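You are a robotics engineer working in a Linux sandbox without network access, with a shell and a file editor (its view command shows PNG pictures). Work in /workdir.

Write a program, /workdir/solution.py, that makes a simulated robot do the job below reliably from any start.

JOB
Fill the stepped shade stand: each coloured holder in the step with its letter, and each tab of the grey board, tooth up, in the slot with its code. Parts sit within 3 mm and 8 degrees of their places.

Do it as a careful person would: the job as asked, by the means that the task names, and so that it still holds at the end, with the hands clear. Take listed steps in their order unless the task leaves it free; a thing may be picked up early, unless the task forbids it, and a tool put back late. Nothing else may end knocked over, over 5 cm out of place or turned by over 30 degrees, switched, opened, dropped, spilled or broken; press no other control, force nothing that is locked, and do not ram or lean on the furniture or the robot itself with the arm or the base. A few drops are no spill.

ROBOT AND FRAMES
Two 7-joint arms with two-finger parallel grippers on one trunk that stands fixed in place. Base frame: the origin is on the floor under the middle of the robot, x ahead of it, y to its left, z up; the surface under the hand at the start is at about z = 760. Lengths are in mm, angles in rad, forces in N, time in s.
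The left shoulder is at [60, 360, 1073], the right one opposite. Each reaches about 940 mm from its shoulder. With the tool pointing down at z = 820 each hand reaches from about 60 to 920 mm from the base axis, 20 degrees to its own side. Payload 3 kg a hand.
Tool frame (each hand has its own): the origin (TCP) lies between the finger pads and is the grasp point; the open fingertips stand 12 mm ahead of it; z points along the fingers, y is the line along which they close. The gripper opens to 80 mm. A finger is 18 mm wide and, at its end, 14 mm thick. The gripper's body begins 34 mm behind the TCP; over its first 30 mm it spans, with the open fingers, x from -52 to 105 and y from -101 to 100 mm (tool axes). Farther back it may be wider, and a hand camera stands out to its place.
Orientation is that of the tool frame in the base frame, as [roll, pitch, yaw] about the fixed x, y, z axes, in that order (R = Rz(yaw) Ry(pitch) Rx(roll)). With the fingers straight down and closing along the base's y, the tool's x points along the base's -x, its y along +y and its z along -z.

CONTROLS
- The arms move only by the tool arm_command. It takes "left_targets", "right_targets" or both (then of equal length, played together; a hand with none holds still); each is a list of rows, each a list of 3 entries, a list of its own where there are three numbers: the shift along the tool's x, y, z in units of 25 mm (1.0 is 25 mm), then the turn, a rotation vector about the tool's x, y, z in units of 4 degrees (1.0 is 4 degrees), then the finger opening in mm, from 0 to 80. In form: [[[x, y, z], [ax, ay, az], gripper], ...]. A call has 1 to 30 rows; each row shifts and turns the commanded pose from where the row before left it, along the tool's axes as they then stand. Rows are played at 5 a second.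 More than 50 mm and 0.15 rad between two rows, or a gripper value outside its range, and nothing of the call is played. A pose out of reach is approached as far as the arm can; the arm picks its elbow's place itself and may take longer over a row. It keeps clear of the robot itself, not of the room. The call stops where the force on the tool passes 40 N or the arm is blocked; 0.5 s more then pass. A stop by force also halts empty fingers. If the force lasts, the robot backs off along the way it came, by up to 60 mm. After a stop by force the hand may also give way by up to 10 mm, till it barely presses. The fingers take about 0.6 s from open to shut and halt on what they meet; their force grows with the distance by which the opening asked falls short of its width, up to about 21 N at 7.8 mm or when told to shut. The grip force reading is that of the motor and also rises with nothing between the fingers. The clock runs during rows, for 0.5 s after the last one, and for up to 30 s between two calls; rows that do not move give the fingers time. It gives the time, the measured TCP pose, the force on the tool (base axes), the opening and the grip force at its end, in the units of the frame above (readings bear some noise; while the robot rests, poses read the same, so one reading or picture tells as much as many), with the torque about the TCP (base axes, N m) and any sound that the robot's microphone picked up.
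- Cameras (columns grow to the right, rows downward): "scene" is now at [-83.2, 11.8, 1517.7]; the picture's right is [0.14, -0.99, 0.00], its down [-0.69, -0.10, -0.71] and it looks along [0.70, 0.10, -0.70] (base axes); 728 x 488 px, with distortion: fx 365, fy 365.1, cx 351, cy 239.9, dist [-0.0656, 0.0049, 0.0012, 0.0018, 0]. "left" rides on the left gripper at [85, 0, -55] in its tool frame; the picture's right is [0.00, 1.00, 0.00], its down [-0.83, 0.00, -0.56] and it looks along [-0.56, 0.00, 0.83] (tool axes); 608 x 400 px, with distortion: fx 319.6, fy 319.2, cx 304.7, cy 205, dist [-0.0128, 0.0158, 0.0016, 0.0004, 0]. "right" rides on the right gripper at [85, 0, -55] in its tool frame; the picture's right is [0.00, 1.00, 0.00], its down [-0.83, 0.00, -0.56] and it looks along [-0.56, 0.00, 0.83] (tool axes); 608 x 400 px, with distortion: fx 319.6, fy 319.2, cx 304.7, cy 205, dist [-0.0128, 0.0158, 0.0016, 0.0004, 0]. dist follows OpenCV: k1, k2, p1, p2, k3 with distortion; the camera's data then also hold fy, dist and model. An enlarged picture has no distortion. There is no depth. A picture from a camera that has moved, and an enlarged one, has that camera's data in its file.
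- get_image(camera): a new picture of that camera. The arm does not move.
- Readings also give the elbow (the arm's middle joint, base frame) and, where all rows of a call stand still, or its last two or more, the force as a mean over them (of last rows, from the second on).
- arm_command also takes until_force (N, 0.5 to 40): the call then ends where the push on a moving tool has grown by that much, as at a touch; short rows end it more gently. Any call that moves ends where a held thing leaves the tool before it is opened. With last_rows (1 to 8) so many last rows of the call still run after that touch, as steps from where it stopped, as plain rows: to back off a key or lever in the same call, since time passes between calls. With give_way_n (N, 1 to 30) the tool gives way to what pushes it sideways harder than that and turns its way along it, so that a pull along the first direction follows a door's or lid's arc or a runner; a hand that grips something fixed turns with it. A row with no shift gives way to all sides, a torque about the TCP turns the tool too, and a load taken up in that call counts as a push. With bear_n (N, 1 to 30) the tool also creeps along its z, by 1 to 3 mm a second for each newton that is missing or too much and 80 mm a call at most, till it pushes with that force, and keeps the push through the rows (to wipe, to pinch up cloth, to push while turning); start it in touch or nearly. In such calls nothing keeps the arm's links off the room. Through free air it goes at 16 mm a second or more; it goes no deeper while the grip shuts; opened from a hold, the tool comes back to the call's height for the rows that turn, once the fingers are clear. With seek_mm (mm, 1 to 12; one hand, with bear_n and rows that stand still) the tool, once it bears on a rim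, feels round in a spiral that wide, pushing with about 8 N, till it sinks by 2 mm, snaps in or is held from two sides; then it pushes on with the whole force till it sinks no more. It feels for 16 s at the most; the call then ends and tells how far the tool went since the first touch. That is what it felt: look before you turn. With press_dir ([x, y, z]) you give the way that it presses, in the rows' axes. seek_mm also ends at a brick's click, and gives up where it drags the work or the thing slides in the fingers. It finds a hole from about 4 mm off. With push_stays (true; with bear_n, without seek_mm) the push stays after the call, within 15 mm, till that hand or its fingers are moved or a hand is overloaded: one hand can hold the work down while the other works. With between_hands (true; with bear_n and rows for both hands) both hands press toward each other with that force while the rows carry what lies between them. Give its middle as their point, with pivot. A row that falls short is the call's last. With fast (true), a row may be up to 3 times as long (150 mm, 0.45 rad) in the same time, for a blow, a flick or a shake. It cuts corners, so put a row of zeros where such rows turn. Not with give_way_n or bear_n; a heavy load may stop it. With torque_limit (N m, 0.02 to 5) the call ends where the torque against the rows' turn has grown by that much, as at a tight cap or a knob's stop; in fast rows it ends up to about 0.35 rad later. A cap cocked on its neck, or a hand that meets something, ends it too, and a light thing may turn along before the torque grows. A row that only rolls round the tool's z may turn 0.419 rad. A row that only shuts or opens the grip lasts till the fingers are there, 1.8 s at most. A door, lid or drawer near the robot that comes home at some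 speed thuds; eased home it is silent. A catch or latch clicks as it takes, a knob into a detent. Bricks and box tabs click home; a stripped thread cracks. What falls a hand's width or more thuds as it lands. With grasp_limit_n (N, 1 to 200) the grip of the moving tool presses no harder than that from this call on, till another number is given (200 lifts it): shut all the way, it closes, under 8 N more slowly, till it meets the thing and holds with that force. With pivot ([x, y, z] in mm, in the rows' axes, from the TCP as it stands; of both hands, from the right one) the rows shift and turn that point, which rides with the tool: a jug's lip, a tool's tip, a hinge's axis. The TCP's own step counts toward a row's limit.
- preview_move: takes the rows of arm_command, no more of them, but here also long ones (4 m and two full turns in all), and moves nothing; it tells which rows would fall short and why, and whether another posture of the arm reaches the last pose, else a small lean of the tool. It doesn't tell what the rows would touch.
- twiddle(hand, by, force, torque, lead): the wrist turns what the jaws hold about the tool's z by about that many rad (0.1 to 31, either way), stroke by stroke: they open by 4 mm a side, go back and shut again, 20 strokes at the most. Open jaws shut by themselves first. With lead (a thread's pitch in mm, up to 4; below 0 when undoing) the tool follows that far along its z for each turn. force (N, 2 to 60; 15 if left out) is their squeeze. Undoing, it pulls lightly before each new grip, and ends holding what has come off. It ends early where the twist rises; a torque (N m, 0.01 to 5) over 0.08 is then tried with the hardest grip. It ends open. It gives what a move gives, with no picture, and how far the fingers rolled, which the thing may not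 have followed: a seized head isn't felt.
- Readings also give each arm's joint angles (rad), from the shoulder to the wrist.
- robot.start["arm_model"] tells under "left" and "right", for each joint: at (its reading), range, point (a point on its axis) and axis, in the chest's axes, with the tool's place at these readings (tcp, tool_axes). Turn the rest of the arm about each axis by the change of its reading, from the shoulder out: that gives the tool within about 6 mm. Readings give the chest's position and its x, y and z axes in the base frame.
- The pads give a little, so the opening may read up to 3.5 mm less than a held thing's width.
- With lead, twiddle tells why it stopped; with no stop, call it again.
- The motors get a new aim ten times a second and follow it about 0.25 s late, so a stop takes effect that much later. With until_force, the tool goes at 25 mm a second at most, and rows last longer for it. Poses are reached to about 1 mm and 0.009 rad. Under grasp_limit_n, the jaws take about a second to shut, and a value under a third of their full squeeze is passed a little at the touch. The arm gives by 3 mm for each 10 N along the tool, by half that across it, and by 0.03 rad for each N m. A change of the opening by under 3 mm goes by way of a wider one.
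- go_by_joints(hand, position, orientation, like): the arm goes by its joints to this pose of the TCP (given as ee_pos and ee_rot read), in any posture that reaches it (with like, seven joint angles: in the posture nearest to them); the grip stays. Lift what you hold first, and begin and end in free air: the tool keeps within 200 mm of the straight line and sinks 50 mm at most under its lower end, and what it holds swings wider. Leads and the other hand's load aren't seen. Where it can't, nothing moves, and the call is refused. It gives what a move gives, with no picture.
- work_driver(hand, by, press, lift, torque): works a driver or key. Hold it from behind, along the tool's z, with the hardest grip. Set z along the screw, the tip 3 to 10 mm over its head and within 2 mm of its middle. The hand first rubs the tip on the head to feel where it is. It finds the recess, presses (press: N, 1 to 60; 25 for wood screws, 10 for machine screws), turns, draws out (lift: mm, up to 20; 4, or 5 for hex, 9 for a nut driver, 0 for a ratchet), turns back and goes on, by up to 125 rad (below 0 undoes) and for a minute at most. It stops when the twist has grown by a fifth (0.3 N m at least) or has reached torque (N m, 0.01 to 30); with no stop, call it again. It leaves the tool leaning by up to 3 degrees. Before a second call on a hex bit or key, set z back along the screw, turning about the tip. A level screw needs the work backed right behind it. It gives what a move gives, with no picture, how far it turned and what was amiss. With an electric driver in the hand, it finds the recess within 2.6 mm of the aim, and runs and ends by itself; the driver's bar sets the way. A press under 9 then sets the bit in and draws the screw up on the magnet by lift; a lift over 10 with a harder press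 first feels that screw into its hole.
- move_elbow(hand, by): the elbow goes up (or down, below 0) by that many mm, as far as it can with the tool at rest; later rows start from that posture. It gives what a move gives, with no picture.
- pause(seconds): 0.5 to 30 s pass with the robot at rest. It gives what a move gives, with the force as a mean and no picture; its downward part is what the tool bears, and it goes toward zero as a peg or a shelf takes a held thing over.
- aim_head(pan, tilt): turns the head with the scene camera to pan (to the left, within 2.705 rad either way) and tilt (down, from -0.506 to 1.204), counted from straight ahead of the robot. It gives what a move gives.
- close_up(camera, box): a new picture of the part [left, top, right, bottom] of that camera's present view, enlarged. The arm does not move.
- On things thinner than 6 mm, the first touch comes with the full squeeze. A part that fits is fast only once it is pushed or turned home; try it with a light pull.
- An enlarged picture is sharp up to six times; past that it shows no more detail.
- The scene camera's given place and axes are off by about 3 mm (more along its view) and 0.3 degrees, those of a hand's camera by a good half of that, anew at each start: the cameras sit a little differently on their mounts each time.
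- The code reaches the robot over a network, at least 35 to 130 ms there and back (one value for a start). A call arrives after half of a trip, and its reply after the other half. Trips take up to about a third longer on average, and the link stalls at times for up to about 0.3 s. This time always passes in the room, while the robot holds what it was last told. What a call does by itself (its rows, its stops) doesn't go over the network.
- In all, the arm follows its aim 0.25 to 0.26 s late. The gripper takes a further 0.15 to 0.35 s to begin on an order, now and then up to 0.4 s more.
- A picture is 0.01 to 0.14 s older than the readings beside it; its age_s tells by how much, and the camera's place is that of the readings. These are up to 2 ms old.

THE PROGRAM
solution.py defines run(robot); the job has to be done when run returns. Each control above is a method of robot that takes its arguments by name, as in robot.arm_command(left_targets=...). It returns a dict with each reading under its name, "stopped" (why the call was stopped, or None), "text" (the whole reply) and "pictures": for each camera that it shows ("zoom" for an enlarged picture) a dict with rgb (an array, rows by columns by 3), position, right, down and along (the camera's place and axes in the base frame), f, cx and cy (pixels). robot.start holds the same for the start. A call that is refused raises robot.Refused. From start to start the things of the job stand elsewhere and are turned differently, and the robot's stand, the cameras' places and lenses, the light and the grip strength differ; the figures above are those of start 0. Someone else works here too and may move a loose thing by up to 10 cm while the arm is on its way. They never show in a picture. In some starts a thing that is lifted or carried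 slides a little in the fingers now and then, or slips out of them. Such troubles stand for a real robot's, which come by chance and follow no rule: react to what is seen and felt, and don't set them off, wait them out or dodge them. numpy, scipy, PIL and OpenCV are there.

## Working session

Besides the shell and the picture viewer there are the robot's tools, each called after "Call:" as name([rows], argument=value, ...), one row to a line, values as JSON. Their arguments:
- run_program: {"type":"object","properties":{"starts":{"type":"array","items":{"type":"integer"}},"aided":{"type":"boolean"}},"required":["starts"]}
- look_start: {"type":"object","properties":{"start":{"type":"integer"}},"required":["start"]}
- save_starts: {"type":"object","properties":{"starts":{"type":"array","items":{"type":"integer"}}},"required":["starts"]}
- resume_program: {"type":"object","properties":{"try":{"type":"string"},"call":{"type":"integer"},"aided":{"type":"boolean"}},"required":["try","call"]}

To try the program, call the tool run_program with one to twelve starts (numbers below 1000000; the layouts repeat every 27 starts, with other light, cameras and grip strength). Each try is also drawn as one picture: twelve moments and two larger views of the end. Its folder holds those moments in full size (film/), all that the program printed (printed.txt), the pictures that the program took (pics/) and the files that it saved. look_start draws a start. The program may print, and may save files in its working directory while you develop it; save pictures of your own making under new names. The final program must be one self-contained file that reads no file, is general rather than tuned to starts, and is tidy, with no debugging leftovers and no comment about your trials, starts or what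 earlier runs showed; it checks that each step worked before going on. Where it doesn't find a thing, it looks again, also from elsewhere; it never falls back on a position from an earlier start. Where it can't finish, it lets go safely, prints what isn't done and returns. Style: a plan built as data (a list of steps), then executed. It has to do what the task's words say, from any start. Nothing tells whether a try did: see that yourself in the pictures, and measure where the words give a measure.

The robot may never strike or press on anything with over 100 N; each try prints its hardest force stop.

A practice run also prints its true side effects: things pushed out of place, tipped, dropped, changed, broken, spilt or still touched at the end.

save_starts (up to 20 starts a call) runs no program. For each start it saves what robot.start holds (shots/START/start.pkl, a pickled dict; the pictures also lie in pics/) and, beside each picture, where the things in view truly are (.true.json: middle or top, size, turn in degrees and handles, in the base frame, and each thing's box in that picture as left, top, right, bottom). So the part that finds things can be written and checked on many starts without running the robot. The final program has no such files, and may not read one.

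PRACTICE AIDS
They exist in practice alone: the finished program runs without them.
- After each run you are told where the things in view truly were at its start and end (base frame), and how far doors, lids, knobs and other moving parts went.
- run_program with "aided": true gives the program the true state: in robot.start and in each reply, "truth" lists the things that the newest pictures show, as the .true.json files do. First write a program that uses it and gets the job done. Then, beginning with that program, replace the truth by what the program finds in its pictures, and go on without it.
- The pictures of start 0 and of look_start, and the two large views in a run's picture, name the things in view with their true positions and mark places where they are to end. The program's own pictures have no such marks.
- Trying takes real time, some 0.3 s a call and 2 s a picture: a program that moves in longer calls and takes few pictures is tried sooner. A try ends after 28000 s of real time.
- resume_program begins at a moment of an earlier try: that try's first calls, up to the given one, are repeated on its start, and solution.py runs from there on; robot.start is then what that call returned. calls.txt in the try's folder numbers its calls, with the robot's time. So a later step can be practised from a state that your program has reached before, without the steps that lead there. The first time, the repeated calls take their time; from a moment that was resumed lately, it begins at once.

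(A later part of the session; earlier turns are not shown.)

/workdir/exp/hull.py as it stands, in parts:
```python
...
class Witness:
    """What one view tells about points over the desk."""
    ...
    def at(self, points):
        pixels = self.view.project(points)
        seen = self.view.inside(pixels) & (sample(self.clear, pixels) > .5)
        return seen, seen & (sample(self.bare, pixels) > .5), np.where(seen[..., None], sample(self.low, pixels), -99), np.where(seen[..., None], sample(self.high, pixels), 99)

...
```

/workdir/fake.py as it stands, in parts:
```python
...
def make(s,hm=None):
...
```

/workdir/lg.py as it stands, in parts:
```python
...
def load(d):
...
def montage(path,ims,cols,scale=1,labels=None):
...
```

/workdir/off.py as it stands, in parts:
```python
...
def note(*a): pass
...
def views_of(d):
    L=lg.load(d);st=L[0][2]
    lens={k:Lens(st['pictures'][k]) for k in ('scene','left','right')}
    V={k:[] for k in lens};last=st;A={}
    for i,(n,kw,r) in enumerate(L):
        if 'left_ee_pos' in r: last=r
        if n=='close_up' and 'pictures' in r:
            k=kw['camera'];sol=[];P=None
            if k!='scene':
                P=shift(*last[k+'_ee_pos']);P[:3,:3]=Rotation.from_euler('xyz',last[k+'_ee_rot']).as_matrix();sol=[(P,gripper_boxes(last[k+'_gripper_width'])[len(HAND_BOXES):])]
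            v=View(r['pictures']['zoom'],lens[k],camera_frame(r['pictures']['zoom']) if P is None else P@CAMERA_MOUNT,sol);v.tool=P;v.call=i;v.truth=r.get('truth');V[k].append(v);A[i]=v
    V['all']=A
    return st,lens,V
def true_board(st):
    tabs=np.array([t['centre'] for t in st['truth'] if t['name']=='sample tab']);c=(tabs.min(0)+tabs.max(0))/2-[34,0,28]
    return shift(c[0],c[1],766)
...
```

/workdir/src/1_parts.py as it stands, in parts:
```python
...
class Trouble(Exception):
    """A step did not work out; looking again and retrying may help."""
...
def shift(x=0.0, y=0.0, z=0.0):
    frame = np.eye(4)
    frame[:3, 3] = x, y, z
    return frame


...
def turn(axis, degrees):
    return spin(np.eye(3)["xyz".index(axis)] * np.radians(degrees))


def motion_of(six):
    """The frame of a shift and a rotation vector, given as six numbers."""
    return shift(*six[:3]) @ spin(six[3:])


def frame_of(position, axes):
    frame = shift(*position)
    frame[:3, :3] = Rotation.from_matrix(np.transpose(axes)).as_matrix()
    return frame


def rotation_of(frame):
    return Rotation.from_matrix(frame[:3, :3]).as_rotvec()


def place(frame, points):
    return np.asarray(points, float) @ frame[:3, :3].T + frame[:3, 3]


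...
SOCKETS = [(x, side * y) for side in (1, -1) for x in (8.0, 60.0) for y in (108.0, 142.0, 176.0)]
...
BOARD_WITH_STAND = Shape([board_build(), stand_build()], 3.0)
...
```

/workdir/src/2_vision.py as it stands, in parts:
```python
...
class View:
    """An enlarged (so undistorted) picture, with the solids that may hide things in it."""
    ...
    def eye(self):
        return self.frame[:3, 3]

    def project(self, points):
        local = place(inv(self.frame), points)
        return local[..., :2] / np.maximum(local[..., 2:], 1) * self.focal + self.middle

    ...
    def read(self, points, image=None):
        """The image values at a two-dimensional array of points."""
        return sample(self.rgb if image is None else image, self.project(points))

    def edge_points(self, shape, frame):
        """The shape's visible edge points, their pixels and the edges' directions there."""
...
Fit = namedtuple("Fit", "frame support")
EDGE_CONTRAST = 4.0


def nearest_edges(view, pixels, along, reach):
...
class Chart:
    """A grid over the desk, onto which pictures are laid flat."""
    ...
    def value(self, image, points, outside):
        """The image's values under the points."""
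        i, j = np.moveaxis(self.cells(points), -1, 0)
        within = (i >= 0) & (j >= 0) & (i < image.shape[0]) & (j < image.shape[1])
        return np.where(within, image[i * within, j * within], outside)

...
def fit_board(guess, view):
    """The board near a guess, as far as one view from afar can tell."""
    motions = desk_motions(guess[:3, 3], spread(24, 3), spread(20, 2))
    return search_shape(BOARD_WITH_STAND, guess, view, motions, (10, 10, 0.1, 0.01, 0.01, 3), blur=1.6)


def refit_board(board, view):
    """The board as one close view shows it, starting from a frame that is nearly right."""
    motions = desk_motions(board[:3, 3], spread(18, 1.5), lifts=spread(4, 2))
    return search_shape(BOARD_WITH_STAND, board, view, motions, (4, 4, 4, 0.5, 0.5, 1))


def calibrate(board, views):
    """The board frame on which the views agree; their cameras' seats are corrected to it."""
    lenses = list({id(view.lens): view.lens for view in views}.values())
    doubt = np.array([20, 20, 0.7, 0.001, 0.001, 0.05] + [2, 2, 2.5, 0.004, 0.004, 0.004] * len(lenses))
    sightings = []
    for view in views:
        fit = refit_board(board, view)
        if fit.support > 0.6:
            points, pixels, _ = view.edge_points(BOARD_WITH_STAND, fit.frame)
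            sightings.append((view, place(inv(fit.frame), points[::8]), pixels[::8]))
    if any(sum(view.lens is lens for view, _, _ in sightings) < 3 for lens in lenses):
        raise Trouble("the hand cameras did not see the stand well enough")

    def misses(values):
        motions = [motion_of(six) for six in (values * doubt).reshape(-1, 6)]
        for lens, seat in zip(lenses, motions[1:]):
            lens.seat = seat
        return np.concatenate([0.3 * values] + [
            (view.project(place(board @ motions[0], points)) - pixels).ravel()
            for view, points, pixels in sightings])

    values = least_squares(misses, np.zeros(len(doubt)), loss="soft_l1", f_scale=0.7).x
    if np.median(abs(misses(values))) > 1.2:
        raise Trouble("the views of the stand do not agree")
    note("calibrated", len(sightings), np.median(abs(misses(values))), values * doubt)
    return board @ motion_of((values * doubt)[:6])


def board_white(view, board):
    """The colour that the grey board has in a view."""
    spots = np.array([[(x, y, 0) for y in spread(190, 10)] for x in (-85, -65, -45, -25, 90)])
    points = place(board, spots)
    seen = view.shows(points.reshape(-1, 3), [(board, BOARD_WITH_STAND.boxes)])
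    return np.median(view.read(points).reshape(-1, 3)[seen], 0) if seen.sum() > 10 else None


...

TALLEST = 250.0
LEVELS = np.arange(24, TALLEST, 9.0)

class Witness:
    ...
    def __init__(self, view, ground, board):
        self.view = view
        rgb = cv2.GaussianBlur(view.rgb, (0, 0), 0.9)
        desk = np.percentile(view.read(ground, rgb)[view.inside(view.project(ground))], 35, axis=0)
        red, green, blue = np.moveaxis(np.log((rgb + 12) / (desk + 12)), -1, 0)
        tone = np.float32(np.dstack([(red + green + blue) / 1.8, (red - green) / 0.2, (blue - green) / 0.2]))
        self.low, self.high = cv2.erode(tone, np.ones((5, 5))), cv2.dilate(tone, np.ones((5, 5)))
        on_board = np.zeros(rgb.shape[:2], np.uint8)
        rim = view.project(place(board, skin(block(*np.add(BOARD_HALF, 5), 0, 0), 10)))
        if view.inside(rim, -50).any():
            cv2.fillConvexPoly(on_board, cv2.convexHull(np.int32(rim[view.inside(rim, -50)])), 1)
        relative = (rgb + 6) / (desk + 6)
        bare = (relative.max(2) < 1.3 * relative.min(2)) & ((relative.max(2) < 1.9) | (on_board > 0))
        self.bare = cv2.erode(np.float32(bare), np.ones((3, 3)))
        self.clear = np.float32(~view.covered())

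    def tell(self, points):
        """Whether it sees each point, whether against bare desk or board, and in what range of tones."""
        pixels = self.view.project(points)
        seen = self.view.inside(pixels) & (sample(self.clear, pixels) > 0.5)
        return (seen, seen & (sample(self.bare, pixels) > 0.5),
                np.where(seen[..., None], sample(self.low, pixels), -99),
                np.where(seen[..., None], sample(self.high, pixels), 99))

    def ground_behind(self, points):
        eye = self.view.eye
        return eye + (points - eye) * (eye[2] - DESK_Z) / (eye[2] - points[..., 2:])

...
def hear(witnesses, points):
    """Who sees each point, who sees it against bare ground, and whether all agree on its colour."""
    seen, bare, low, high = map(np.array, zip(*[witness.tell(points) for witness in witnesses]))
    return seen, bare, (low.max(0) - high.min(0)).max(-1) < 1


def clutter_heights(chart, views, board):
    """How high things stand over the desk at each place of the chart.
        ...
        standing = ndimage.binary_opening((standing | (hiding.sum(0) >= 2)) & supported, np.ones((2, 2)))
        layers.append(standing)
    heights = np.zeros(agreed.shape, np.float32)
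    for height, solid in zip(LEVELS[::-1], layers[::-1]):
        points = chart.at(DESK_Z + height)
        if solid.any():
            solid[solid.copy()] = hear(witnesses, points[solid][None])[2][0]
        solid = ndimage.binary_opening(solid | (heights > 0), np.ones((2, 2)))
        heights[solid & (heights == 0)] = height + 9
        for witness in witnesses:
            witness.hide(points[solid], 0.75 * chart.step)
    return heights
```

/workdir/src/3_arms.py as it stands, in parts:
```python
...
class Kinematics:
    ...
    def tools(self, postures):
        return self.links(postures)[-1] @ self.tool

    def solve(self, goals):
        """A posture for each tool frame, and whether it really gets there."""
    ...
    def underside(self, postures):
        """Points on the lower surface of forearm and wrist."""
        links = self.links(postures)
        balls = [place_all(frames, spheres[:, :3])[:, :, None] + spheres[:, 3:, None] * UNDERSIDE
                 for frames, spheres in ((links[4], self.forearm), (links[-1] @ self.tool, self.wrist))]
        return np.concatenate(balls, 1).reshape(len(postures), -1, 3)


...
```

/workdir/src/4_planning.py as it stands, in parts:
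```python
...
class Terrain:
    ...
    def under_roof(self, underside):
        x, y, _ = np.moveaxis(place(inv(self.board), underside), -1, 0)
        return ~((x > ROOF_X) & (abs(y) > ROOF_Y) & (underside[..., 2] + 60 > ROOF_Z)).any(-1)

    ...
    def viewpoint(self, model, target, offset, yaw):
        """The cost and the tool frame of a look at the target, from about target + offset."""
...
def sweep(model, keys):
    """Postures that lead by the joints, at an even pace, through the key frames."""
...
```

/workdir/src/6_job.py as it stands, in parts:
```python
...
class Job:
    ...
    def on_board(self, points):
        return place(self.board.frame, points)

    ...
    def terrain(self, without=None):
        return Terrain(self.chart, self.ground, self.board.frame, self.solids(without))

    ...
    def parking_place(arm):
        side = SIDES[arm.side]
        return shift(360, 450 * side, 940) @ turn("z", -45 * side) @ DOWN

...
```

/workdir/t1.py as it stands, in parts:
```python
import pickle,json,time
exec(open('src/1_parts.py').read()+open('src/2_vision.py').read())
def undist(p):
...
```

View /workdir/v/a.png

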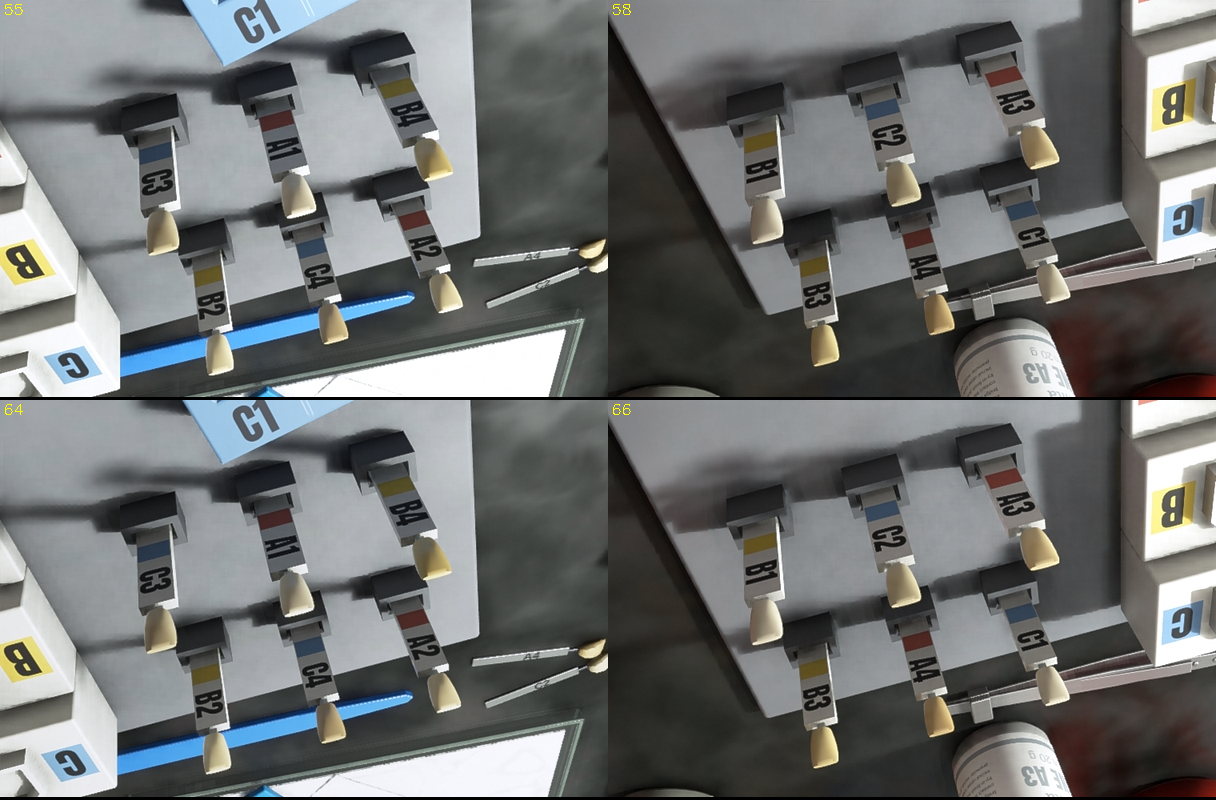

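```bash
cd /workdir; export OMP_NUM_THREADS=1; cat > t19.py <<'E'
exec(open('off.py').read())
def sight(board,views):
    out=[]
    for view in views:
        fit = refit_board(board, view)
        if fit.support > 0.6:
            points, pixels, _ = view.edge_points(BOARD_WITH_STAND, fit.frame)
            out.append((view, place(inv(fit.frame), points[::8]), pixels[::8]))
    return out
def cal(board,S,lenses,noise,prior=1.0):
    doubt = np.array([20, 20, 0.7, 0.001, 0.001, 0.05] + [1.5, 1.5, 2, 0.003, 0.003, 0.003] * len(lenses))
    def misses(values):
        motions = [motion_of(six) for six in (values * doubt).reshape(-1, 6)]
        for lens, seat in zip(lenses, motions[1:]): lens.seat = seat
        return np.concatenate([prior * values] + [
            ((view.project(place(board @ motions[0], points)) - pixels)/ (view.focal*noise*np.sqrt(len(points)/4) if noise else 1)).ravel() for view, points, pixels in S])
    values = least_squares(misses, np.zeros(len(doubt)), loss="soft_l1", f_scale=0.7).x
    B=board @ motion_of((values * doubt)[:6])
    res=[np.median(norm(view.project(place(B, points)) - pixels,axis=1))/view.focal*1000 for view,points,pixels in S]
    return B,values*doubt,np.array(res)
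for d in sys.argv[1:]:
    L=lg.load(d);st,lens,V=views_of(d);T=true_board(st);board=T@shift(1,-1,.5)@turn('z',.3)
    A=[v for i,v in sorted(V['all'].items()) if v.tool is not None]
    sur,ca=A[:10],A[10:18]
    Ss,Sc=sight(board,sur),sight(board,ca);ls=[lens['left'],lens['right']]
    print(d,len(Ss),len(Sc))
    for usepos in (0,1):
      if usepos:
        for v in A[:18]: v.given=v.given.copy();v.given[:3,3]=L[v.call][2]['pictures']['zoom']['position']
      for name,S,noise,pr in (('old',Sc,0,.3),('w',Sc,.0015,1),('all',Sc+Ss,.0015,1)):
        B,v,res=cal(board,S,ls,noise,pr);D=inv(T)@B
        print('  ',usepos,name,D[:3,3],np.degrees(rotation_of(D)),'L',v[6:9],np.degrees(v[9:12]),'R',v[12:15],np.degrees(v[15:18]),'mrad',np.median(res).round(2),res.max().round(2))
E
python3 t19.py runs/013_start{0,3,12,21}
```

```text
runs/013_start0 10 8
   0 old [ 0.05 -0.26 -0.7 ] [-0.06  0.01  0.34] L [-1.62  0.82  2.59] [-0.09  0.06 -0.36] R [-0.91  0.25 -1.66] [ 0.02  0.24 -0.17] mrad 0.62 1.09
   0 w [ 0.03 -0.1  -0.58] [-0.01  0.    0.05] L [-1.12  1.03  2.43] [-0.05 -0.06 -0.1 ] R [-0.12  0.23 -1.8 ] [0.   0.05 0.08] mrad 0.64 0.88
   0 all [ 0.01 -0.06 -0.79] [-0.    0.    0.06] L [-1.39  1.2   2.52] [-0.01 -0.   -0.07] R [-0.24 -0.04 -1.51] [-0.07  0.09  0.1 ] mrad 1.2 58.37
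   1 old [-0.36  0.21 -0.53] [-0.02  0.03 -0.29] L [-1.26  0.64  3.44] [-0.13 -0.09  0.23] R [-0.84  0.91 -3.03] [-0.05  0.17  0.4 ] mrad 2.29 4.77
   1 w [-0.35  0.01 -0.26] [-0.    0.   -0.02] L [-1.5   1.    3.11] [-0.09 -0.02 -0.01] R [-0.56  1.   -3.24] [-0.04  0.12  0.12] mrad 2.34 4.39
   1 all [-0.38  0.1  -0.27] [ 0.01  0.01 -0.04] L [-1.35  1.97  2.48] [ 0.12 -0.06  0.01] R [-0.68  1.08 -3.28] [-0.05  0.14  0.21] mrad 2.01 56.17
runs/013_start3 10 8
   0 old [-0.07 -0.17  0.07] [-0.04  0.01  0.11] L [-0.51  0.43 -3.19] [-0.13 -0.06 -0.17] R [-1.15  0.49  0.48] [ 0.15  0.05 -0.25] mrad 0.23 0.71
   0 w [-0.08 -0.05  0.08] [-0.    0.   -0.07] L [-0.4   0.73 -3.19] [-0.06 -0.09  0.01] R [-0.82  0.07  0.47] [ 0.05 -0.03 -0.06] mrad 0.28 0.57
   0 all [-0.   -0.16 -0.34] [ 0.   -0.    0.03] L [-0.22 -0.25 -2.52] [-0.26 -0.12 -0.03] R [-0.78  0.24  0.75] [ 0.12 -0.05 -0.17] mrad 0.71 7.83
   1 old [ 0.42 -0.48 -0.73] [-0.05 -0.05  0.94] L [-1.59 -0.37 -2.02] [-0.09  0.26 -0.91] R [-2.01  1.45 -0.01] [ 0.33  0.26 -1.01] mrad 1.84 2.89
   1 w [ 0.39  0.08 -0.52] [ 0.  0. -0.] L [-0.13 -0.04 -2.19] [-0.02 -0.1  -0.05] R [-0.55  0.47 -0.15] [ 0.1  -0.08 -0.13] mrad 1.98 2.8
   1 all [ 0.3  -0.11 -0.82] [0.03 0.   0.11] L [-0.09 -1.19 -0.89] [-0.29 -0.13 -0.07] R [-0.38  0.08  0.37] [ 0.02 -0.1  -0.24] mrad 1.87 7.6
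runs/013_start12 10 8
   0 old [ 0.13  0.05 -0.06] [ 0.04 -0.03 -0.03] L [0.03 0.78 0.83] [ 0.01  0.05 -0.03] R [ 0.12  1.73 -1.52] [-0.07  0.02  0.05] mrad 0.52 0.82
   0 w [ 0.12  0.03 -0.02] [ 0.01  0.   -0.03] L [0.11 0.66 0.76] [-0.02  0.03 -0.04] R [ 0.11  1.8  -1.55] [-0.06  0.02  0.05] mrad 0.55 0.73
   0 all [ 0.1  -0.1  -0.22] [ 0.   -0.    0.04] L [-0.03  0.5   1.21] [-0.05  0.06 -0.09] R [ 0.1   1.19 -1.29] [-0.17  0.03  0.03] mrad 0.72 2.19
   1 old [ 0.2   0.02 -0.95] [ 0.05 -0.05  0.02] L [-0.43  0.58  1.86] [ 0.09  0.16 -0.08] R [ 0.56  2.24 -1.78] [ 0.07 -0.04  0.01] mrad 1.69 2.81
   1 w [ 0.24  0.02 -0.8 ] [ 0.01  0.   -0.02] L [0.07 0.17 1.8 ] [-0.    0.05 -0.05] R [ 0.33  1.9  -1.79] [-0.01  0.    0.05] mrad 1.62 2.93
   1 all [ 0.19 -0.11 -1.05] [ 0.01 -0.01  0.08] L [-0.1   0.05  2.46] [-0.02  0.08 -0.06] R [ 0.35  0.67 -0.89] [-0.27  0.01 -0.05] mrad 1.12 3.19
runs/013_start21 10 8
   0 old [ 0.15 -0.49 -0.6 ] [-0.06 -0.06  0.6 ] L [ 1.15 -0.58  0.7 ] [ 0.03  0.32 -0.61] R [ 0.1  -0.35  2.25] [-0.06  0.27 -0.72] mrad 0.75 2.03
   0 w [ 0.14 -0.07 -0.29] [-0.01  0.   -0.06] L [ 2.43 -0.44  0.44] [ 0.04  0.01 -0.01] R [ 1.1  -0.01  1.88] [ 0.01  0.03 -0.09] mrad 0.72 1.61
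   0 all [ 0.11 -0.05 -0.5 ] [-0.11 -0.   -0.11] L [ 1.75 -0.21  0.28] [0.08 0.17 0.01] R [ 1.17 -0.3   2.38] [-0.02  0.04 -0.  ] mrad 1.34 57.86
   1 old [ 0.36 -0.8  -0.55] [-0.07 -0.02  1.08] L [ 0.61 -1.14  1.21] [-0.01  0.48 -1.05] R [-0.61  0.46  1.21] [ 0.03  0.44 -1.16] mrad 1.76 3.22
   1 w [ 0.31 -0.12 -0.32] [-0.01  0.   -0.  ] L [ 2.53 -0.81  1.  ] [ 0.04  0.02 -0.05] R [1.25 0.56 0.9 ] [ 0.05  0.01 -0.13] mrad 2.08 2.88
   1 all [ 0.25 -0.14 -0.58] [-0.09 -0.   -0.04] L [ 1.63 -0.5   1.21] [ 0.09  0.21 -0.02] R [ 1.35 -0.27  1.64] [-0.1   0.02 -0.05] mrad 2.04 57.07
```

```bash
cd /workdir; export OMP_NUM_THREADS=1; python3 - <<'E'
import re
p='src/2_vision.py';s=open(p).read()
a=s.index('def calibrate(');b=s.index('def board_white')
s=s[:a]+'''def calibrate(board, views):
    """The board frame on which the views agree; their cameras' seats are corrected to it."""
    lenses = list({id(view.lens): view.lens for view in views}.values())
    doubt = np.array([20, 20, 0.7, 0.001, 0.001, 0.05] + [1.5, 1.5, 2, 0.003, 0.003, 0.003] * len(lenses))
    sightings = []
    for view in views:
        fit = refit_board(board, view)
        if fit.support > 0.6:
            points, pixels, _ = view.edge_points(BOARD_WITH_STAND, fit.frame)
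            sightings.append((view, place(inv(fit.frame), points[::8]), pixels[::8]))
    if any(sum(view.lens is lens for view, _, _ in sightings) < 3 for lens in lenses):
        raise Trouble("the hand cameras did not see the stand well enough")

    def misses(values):
        """The values and the views' errors, each in units of what is to be expected."""
        motions = [motion_of(six) for six in (values * doubt).reshape(-1, 6)]
        for lens, seat in zip(lenses, motions[1:]):
            lens.seat = seat
        return np.concatenate([values] + [
            (view.project(place(board @ motions[0], points)) - pixels).ravel()
            / (AIMING_ERROR * view.focal * np.sqrt(len(points) / 4)) for view, points, pixels in sightings])

    values = least_squares(misses, np.zeros(len(doubt)), loss="soft_l1").x
    if norm(misses(values)) > 12:
        raise Trouble("the views of the stand do not agree")
    note("calibrated", len(sightings), norm(misses(values)), values * doubt)
    return board @ motion_of((values * doubt)[:6])


'''+s[b:]
s=s.replace('EDGE_CONTRAST = 4.0\n','EDGE_CONTRAST = 4.0\nAIMING_ERROR = 0.0015\n')
open(p,'w').write(s)
E
cat > t20.py <<'E'
exec(open('off.py').read())
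def prep(d):
    st,lens,V=views_of(d);T=true_board(st)
    A=[v for i,v in sorted(V['all'].items()) if v.tool is not None]
    sc=V['scene'][2];far=fit_board(T@shift(2,2,0),V['scene'][1]).frame
    B=calibrate(T,A[10:18])
    sc.lens.seat=inv(sc.given)@B@inv(far)@sc.frame
    return B,[sc]+A[:10]
if __name__=='__main__':
    for d in sys.argv[1:]:
        B,views=prep(d)
        for v in views: v.truth=None
        pickle.dump((B,[(v.rgb.astype(np.uint8),v.frame,v.focal,v.middle,v.solids) for v in views]),open('exp/'+d.split('/')[-1]+'.pkl','wb'))
E
python3 t20.py runs/013_start{0,3,12,21}
cat > t21.py <<'E'
exec(open('off.py').read())
class LL: seat=np.eye(4)
def loadv(n):
    B,V=pickle.load(open(f'exp/{n}.pkl','rb'))
    return B,[View(dict(rgb=r,f=f,cx=m[0],cy=m[1]),LL,fr,sol) for r,fr,f,m,sol in V]
def draw(H,chart,B,k=1.1):
    u,v=np.meshgrid(np.arange(608),np.arange(400))
    pts=place(B,np.dstack([(300-v/k),(130-u/k),0*u]));h=chart.value(H,pts,0)
    im=cv2.applyColorMap(np.uint8(np.clip(h*1.6,0,255)),cv2.COLORMAP_TURBO)[:,:,::-1].copy();im[h==0]=0
    px=lambda x,y:(int((130-y)*k),int((300-x)*k))
    cv2.rectangle(im,px(-100,-205),px(100,205),(255,255,255));cv2.circle(im,px(48,-353),int(37*k),(255,255,255));cv2.circle(im,px(156,-271),int(47*k),(255,255,255))
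    for p in [(141,-170),(148,-155),(171,-166),(167,-122)]: cv2.circle(im,px(*p),2,(255,255,255),-1)
    for x,y in SOCKETS: cv2.circle(im,px(x,y),2,(255,255,255))
    return im
if __name__=='__main__':
    exec(open('hull.py').read())
    ims=[]
    for n in sys.argv[1:]:
        B,views=loadv(n);t=time.time()
        chart=Chart(place(B,(80,0,0)),180,440,3.0)
        H=clutter_heights(chart,views,B);print(time.time()-t)
        ims.append(draw(H,chart,B))
    lg.montage('v/a.png',ims,2,1.0,sys.argv[1:])
E
python3 - <<'E'
s=open('/workdir/src/2_vision.py').read()
s=s[s.index('TALLEST = '):]
s=s.replace('LEVELS = np.arange(24, TALLEST, 9.0)','LEVELS = np.arange(24, TALLEST, 4.5)').replace('height + 9','height + 4.5').replace("self.bare = cv2.erode(np.float32(bare), np.ones((3, 3)))","self.bare = cv2.erode(np.float32(bare), np.ones((5, 5)))")
open('/workdir/hull.py','w').write(s)
E
python3 t21.py 013_start{0,3,12,21}
```

```text
7.80841326713562
7.6103434562683105
7.402085542678833
7.6166627407073975
```

View /workdir/v/a.png

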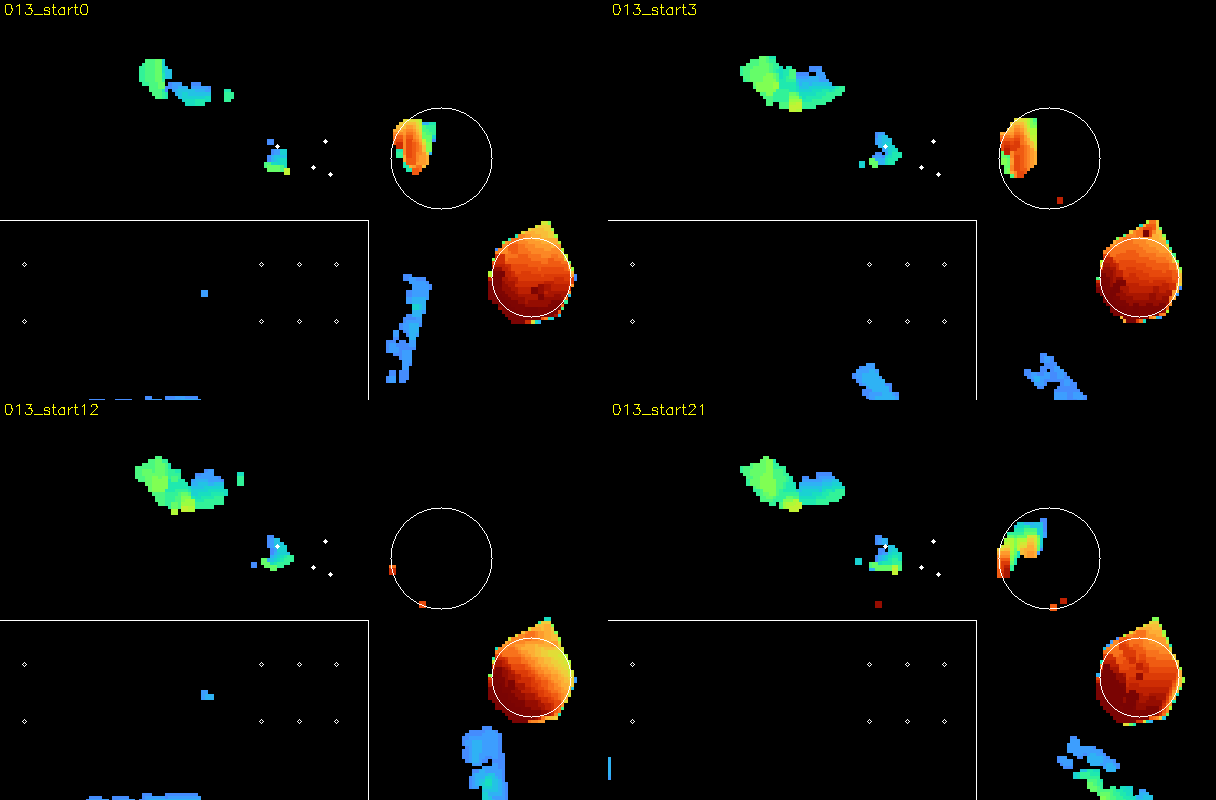

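```bash
cd /workdir; export OMP_NUM_THREADS=1; cat > t22.py <<'E'
exec(open('t21.py').read().split("if __name__")[0]);exec(open('hull.py').read())
for n in sys.argv[1:]:
    B,views=loadv(n)
    chart=Chart(place(B,(60,0,0)),396,618,6.0);ground=chart.at(760.)
    W=[Witness(v,ground,B) for v in views]
    seen,bare,agreed=hear(W,ground)
    hidden=[ndimage.binary_opening(image, np.ones((3, 3))) for image in seen & ~bare & bare.any(0)]
    flat=[agreed & (seen.sum(0) >= 3) & (ndimage.distance_transform_edt(~image) * chart.step > 40) for image in hidden]
    for p in [(148,-155,80),(143,-165,92),(171,-163,108),(156,-271,128)]:
        P=place(B,np.array([[p]])-(0,0,6));print(n,p)
        for w,h,f in zip(W,hidden,flat):
            s,b,lo,hi=w.tell(P)
            if s[0,0]: print('   ',place(inv(B),w.view.eye).round(),'bare' if b[0,0] else '','hid' if chart.value(h,w.ground_behind(P),False)[0,0] else '','FLAT' if chart.value(f,w.ground_behind(P),False)[0,0] else '',lo[0,0],hi[0,0])
E
python3 t22.py 013_start0
```

```text
013_start0 (148, -155, 80)
    [-722.  -99.  752.]  hid  [ 0.95 -0.67  0.47] [ 2.33 -0.52  0.54]
    [-227.  253.  328.]  hid  [ 1.83 -0.04  0.25] [ 1.84 -0.03  0.28]
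    [128. 270. 340.]  hid  [ 2.02 -0.39  0.4 ] [ 2.06 -0.37  0.43]
    [-231. -519.  331.]    [ 0.8  -0.27 -0.6 ] [ 0.93  0.1  -0.41]
    [-234. -247.  332.]  hid  [ 0.6  -0.67  0.18] [ 2.11 -0.32  0.54]
    [ -43. -107.  340.]  hid  [ 2.79 -0.32  0.81] [ 2.81 -0.3   0.85]
    [  69. -107.  341.]  hid  [ 2.77 -0.16  0.88] [ 2.77 -0.15  0.89]
    [ 128. -269.  341.]  hid  [ 1.27 -0.23  0.43] [ 1.96 -0.2   0.55]
013_start0 (143, -165, 92)
    [-722.  -99.  752.]  hid  [ 0.07 -0.81  0.41] [ 2.1  -0.57  0.54]
    [128. 270. 340.]  hid  [ 1.71 -0.41  0.36] [ 1.94 -0.37  0.43]
    [-231. -519.  331.]    [ 0.84 -0.21 -0.67] [ 1.34  0.13 -0.13]
    [-234. -247.  332.]  hid  [ 0.45 -0.7   0.14] [ 1.93 -0.24  0.57]
    [ -43. -107.  340.]  hid  [ 1.85 -0.31  0.7 ] [ 2.8  -0.25  0.82]
    [  69. -107.  341.]  hid  [ 1.97 -0.24  0.78] [ 2.76 -0.17  0.88]
    [ 128. -269.  341.]  hid  [ 0.44 -0.26  0.18] [1.87 0.01 0.51]
013_start0 (171, -163, 108)
    [-722.  -99.  752.]  hid  [-0.11 -0.82  0.38] [ 2.29 -0.55  0.63]
    [-227.  253.  328.]  hid  [ 0.58 -0.01 -1.14] [1.8  0.83 0.23]
    [128. 270. 340.]  hid  [ 1.68 -0.36  0.21] [ 2.24 -0.33  0.49]
    [-231. -519.  331.]  hid  [ 0.07  1.55 -1.26] [ 1.35  5.79 -0.18]
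    [-234. -247.  332.]  hid  [ 0.21 -0.91  0.58] [ 2.   -0.75  0.72]
    [ -43. -107.  340.]    [ 0.66 -0.28  0.46] [ 2.79 -0.08  0.82]
    [  69. -107.  341.]    [ 1.29 -0.17  0.57] [ 2.77 -0.03  0.88]
    [ 128. -269.  341.]    [-0.16 -0.17  0.01] [1.86 0.19 0.5 ]
013_start0 (156, -271, 128)
    [-722.  -99.  752.]    [ 1.1   1.5  -6.58] [ 1.15  1.58 -6.3 ]
    [-231. -519.  331.]  hid  [0.65 1.7  0.77] [0.82 1.79 0.84]
    [-234. -247.  332.]    [ 1.16  1.31 -5.6 ] [ 1.2   1.38 -5.47]
    [ -43. -107.  340.]  hid  [ 1.11  2.08 -7.49] [ 1.15  2.1  -7.31]
    [  69. -107.  341.]  hid  [ 1.03  2.15 -7.94] [ 1.08  2.17 -7.61]
    [ 128. -269.  341.]    [ 0.36  2.08 -6.73] [ 0.38  2.11 -6.58]
```

```bash
cd /workdir; export OMP_NUM_THREADS=1; cat > t23.py <<'E'
exec(open('t21.py').read().split("if __name__")[0])
def votes(fine,views,B,er=5):
    chart=Chart(place(B,(60,0,0)),396,618,6.0);ground=chart.at(760.)
    W=[Witness(v,ground,B) for v in views]
    for w in W: w.bare=cv2.erode(w.bare,np.ones((er-2,er-2)))
    seen,bare,agreed=hear(W,ground)
    hidden=[ndimage.binary_opening(image, np.ones((3, 3))) for image in seen & ~bare & bare.any(0)]
    known=bare.any(0)
    out=[]
    for h in np.arange(56,250,3.):
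        pts=fine.at(760+h);keep=np.ones(pts.shape[:2],bool);cnt=np.zeros(keep.shape);ns=np.zeros(keep.shape)
        for w,hid in zip(W,hidden):
            if not keep.any(): break
            P=pts[keep][None][:,:32000] if keep.sum()<32000 else None
            if P is None:
                s,b,_,_=w.tell(pts);cnt+=s&chart.value(known,w.ground_behind(pts),False);ns+=s;keep&=~b
            else:
                s,b,_,_=w.tell(P);cnt[keep]+=(s&chart.value(known,w.ground_behind(P),False))[0];ns[keep]+=s[0];keep[keep.copy()]=~b[0]
        out.append((h,cnt*keep,ns))
    return out
ims=[];lab=[]
for n in sys.argv[1:]:
    B,views=loadv(n);t=time.time()
    fine=Chart(place(B,(80,0,0)),180,440,3.0)
    o=votes(fine,views,B,5);print(time.time()-t)
    for k in (3,4,5):
        H=np.max([h*(c>=k) for h,c,ns in o],0);ims.append(draw(H,fine,B));lab.append(f'{n} {k}')
lg.montage('v/a.png',ims,3,0.8,lab)
E
python3 t23.py 013_start{0,3,12,21}
```

```text
5.046124219894409
4.8963305950164795
4.843094348907471
4.866685628890991
```

View /workdir/v/a.png

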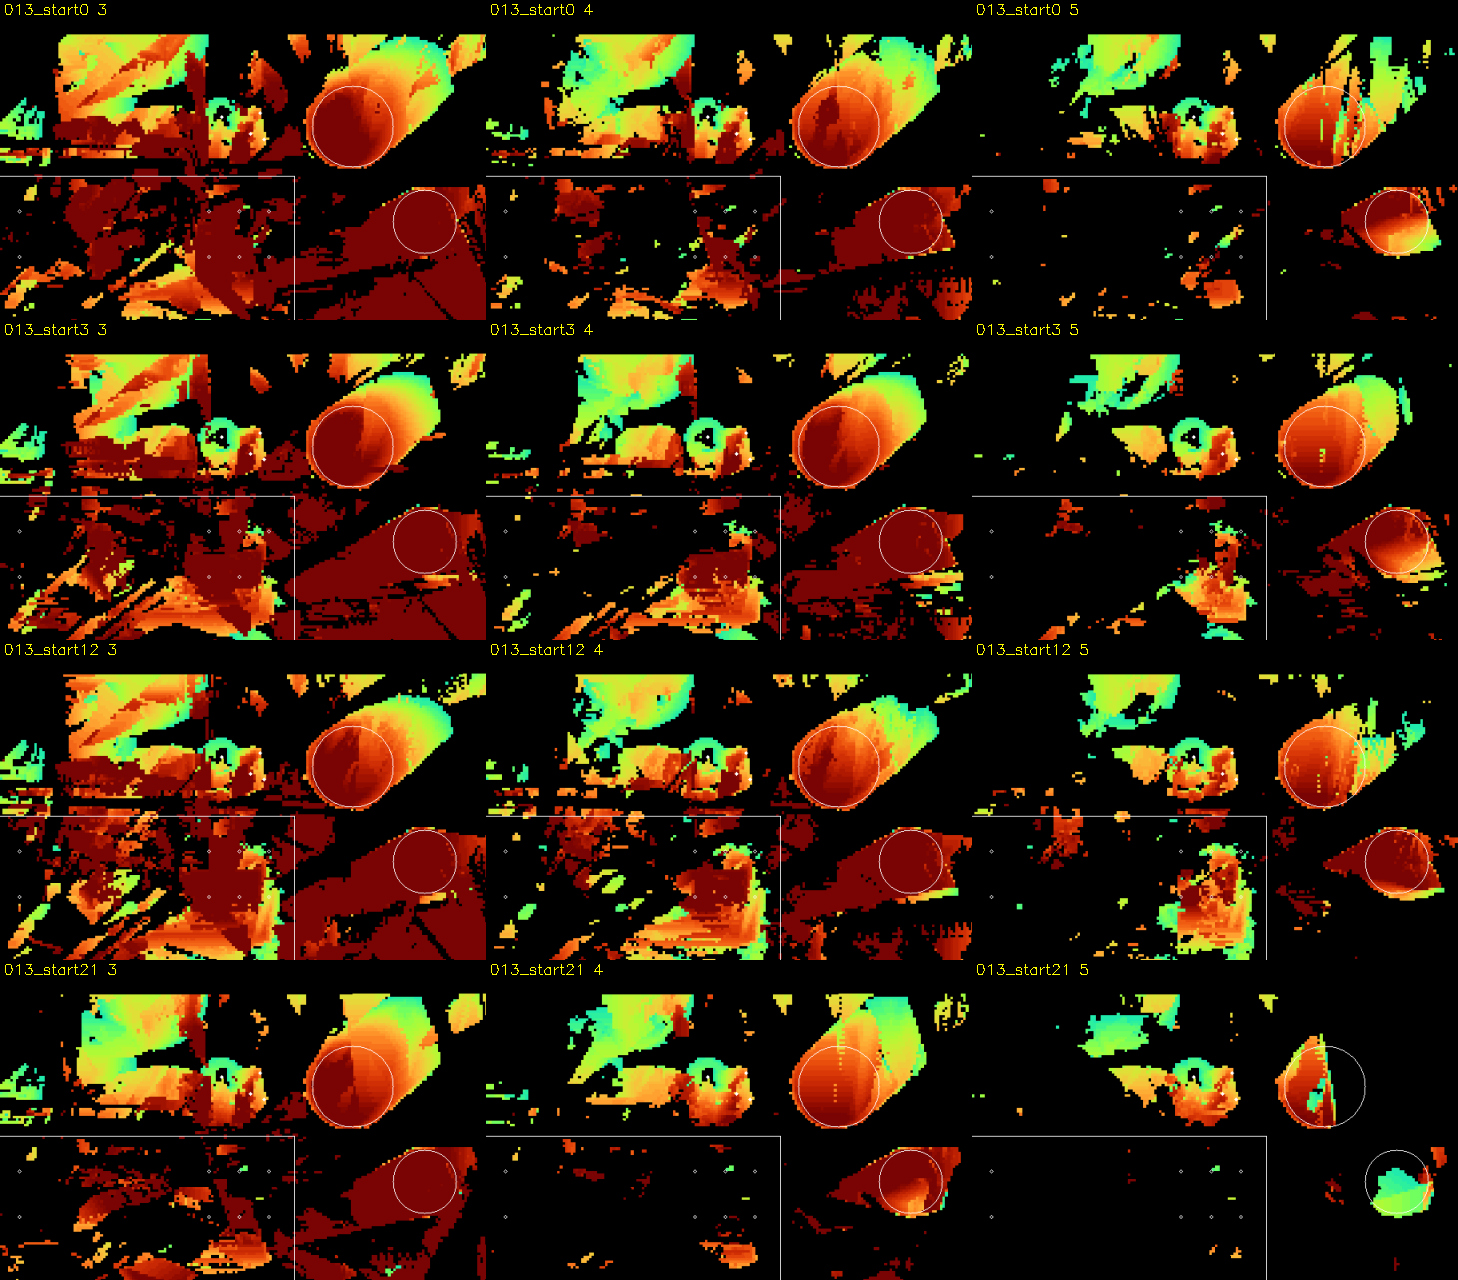

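```bash
cd /workdir; export OMP_NUM_THREADS=1; cat > t24.py <<'E'
exec(open('fake.py').read().split("if __name__")[0])
j=make(0)
for arm in j.arms:
    p=j.parking_place(arm);q,ok=arm.model.solve(p[None]);print(q,ok,arm.model.limits.T)
    print(j.terrain().under_roof(arm.model.underside(q)))
    goal=j.terrain().viewpoint(arm.model,j.on_board((32,0,22)),np.array([-120,0,210.]),0)[1]
    qs=sweep(arm.model,[p,goal]);print(qs[::8]);t=arm.model.tools(qs);print(arm.model.solve(t[::4])[1],j.terrain().under_roof(arm.model.underside(qs[::4])))
E
python3 t24.py; python3 - <<'E'
import lg
for s in (0,3,12,21):
    L=lg.load(f'/workdir/runs/013_start{s}')
    print(s,[(i,r['text'][:0]+[l for l in r['text'].splitlines() if 'reach' in l][0][:110]) for i,(n,kw,r) in enumerate(L) if 'out of reach' in r.get('text','')][:5])
    import collections
    print(collections.Counter(n for n,_,_ in L), collections.Counter(str(r.get('stopped'))[:60] for _,_,r in L))
E
```

```text
[[-0.29 -0.52  0.    2.96 -0.    0.7  -1.08]] [False] [[-2.74 -1.61 -2.74  0.68 -2.74  0.25 -3.53]
 [ 2.74  1.61  2.74  2.92  2.74  3.    1.96]]
[ True]
[[-0.29 -0.52  0.    2.96 -0.    0.7  -1.08]
 [-0.17 -0.36  0.    2.77  0.01  0.74 -0.83]
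 [-0.06 -0.21  0.    2.59  0.01  0.78 -0.59]
 [ 0.05 -0.06  0.    2.41  0.02  0.82 -0.36]
 [ 0.16  0.08  0.    2.24  0.02  0.86 -0.14]
 [ 0.26  0.22  0.    2.08  0.03  0.9   0.08]
 [ 0.36  0.35  0.    1.92  0.03  0.94  0.28]]
[False  True  True  True  True  True  True  True  True  True  True  True  True  True] [ True  True  True  True  True  True  True  True  True  True  True  True  True  True]
[[-0.29 -0.52  0.    2.96 -0.    0.7  -1.08]] [False] [[-2.74 -1.61 -2.74  0.68 -2.74  0.25 -3.53]
 [ 2.74  1.61  2.74  2.92  2.74  3.    1.96]]
[ True]
[[-0.29 -0.52  0.    2.96 -0.    0.7  -1.08]
 [-0.18 -0.37  0.    2.76  0.01  0.76 -0.88]
 [-0.07 -0.22  0.    2.56  0.01  0.81 -0.68]
 [ 0.04 -0.07  0.    2.37  0.02  0.87 -0.49]
 [ 0.14  0.07  0.    2.18  0.02  0.92 -0.3 ]
 [ 0.25  0.21  0.    1.99  0.03  0.97 -0.12]
 [ 0.34  0.34  0.    1.82  0.03  1.02  0.06]
 [ 0.44  0.47  0.    1.64  0.04  1.07  0.24]
 [ 0.54  0.6   0.    1.47  0.04  1.12  0.41]
 [ 0.63  0.73  0.    1.3   0.05  1.17  0.57]]
[False  True  True  True  True  True  True  True  True  True  True  True  True  True  True  True  True  True  True  True] [ True  True  True  True  True  True False False False False False False False  True  True  True  True  True  True  True]
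0 [(8, 'left hand out of reach, approached as far as the arm can: row 1'), (17, 'left hand out of reach, approached as far as the arm can: row 1'), (19, 'right hand out of reach, approached as far as the arm can: row 1'), (30, 'right hand out of reach, approached as far as the arm can: row 1'), (33, 'right hand out of reach, approached as far as the arm can: row 1')]
Counter({'arm_command': 245, 'close_up': 73, 'move_elbow': 16, 'start': 1}) Counter({'None': 335})
3 [(6, 'left hand out of reach, approached as far as the arm can: row 1'), (11, 'left hand out of reach, approached as far as the arm can: row 1'), (14, 'left hand out of reach, approached as far as the arm can: row 1'), (17, 'left hand out of reach, approached as far as the arm can: row 1'), (20, 'left hand out of reach, approached as far as the arm can: row 1')]
Counter({'arm_command': 256, 'close_up': 103, 'move_elbow': 39, 'start': 1}) Counter({'None': 397, 'stopped in row 3 (left hand): the force on the tool changed ': 1, 'stopped in row 3 (right hand): the force on the tool changed': 1})
12 [(6, 'left hand out of reach, approached as far as the arm can: row 1'), (9, 'left hand out of reach, approached as far as the arm can: row 1'), (18, 'left hand out of reach, approached as far as the arm can: row 1'), (21, 'right hand out of reach, approached as far as the arm can: row 1'), (32, 'right hand out of reach, approached as far as the arm can: row 1')]
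Counter({'arm_command': 210, 'close_up': 80, 'move_elbow': 32, 'start': 1}) Counter({'None': 320, 'stopped in row 3 (right hand): the force on the tool changed': 2, 'stopped in row 4 (right hand): the force on the tool changed': 1})
21 [(8, 'left hand out of reach, approached as far as the arm can: row 1'), (19, 'left hand out of reach, approached as far as the arm can: row 1'), (25, 'right hand out of reach, approached as far as the arm can: row 1'), (28, 'right hand out of reach, approached as far as the arm can: row 1'), (33, 'right hand out of reach, approached as far as the arm can: row 1')]
Counter({'arm_command': 160, 'close_up': 60, 'move_elbow': 12, 'start': 1}) Counter({'None': 232, 'stopped in row 5 (left hand): the force on the tool changed ': 1})
```

```bash
cd /workdir; python3 - <<'E'
import lg,numpy as np,re
for s in (0,3):
    L=lg.load(f'/workdir/runs/013_start{s}')
    for i,(n,kw,r) in enumerate(L[:130]):
        if 'out of reach' in r.get('text',''):
            side='left' if 'left_targets' in kw else 'right'
            prev=[x for x in L[:i] if 'left_ee_pos' in x[2]][-1]
            print(s,i,prev[0],len(kw[side+'_targets']),[l for l in r['text'].splitlines() if 'reach' in l][0][55:190],np.round(prev[2][side+'_joint angles'],1),np.round(r[side+'_joint angles'],1))
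E
python3 lg.py runs/013_start0 1 1.5 3
```

```text
Traceback (most recent call last):
  File "<stdin>", line 8, in <module>
KeyError: 'right_targets'
```

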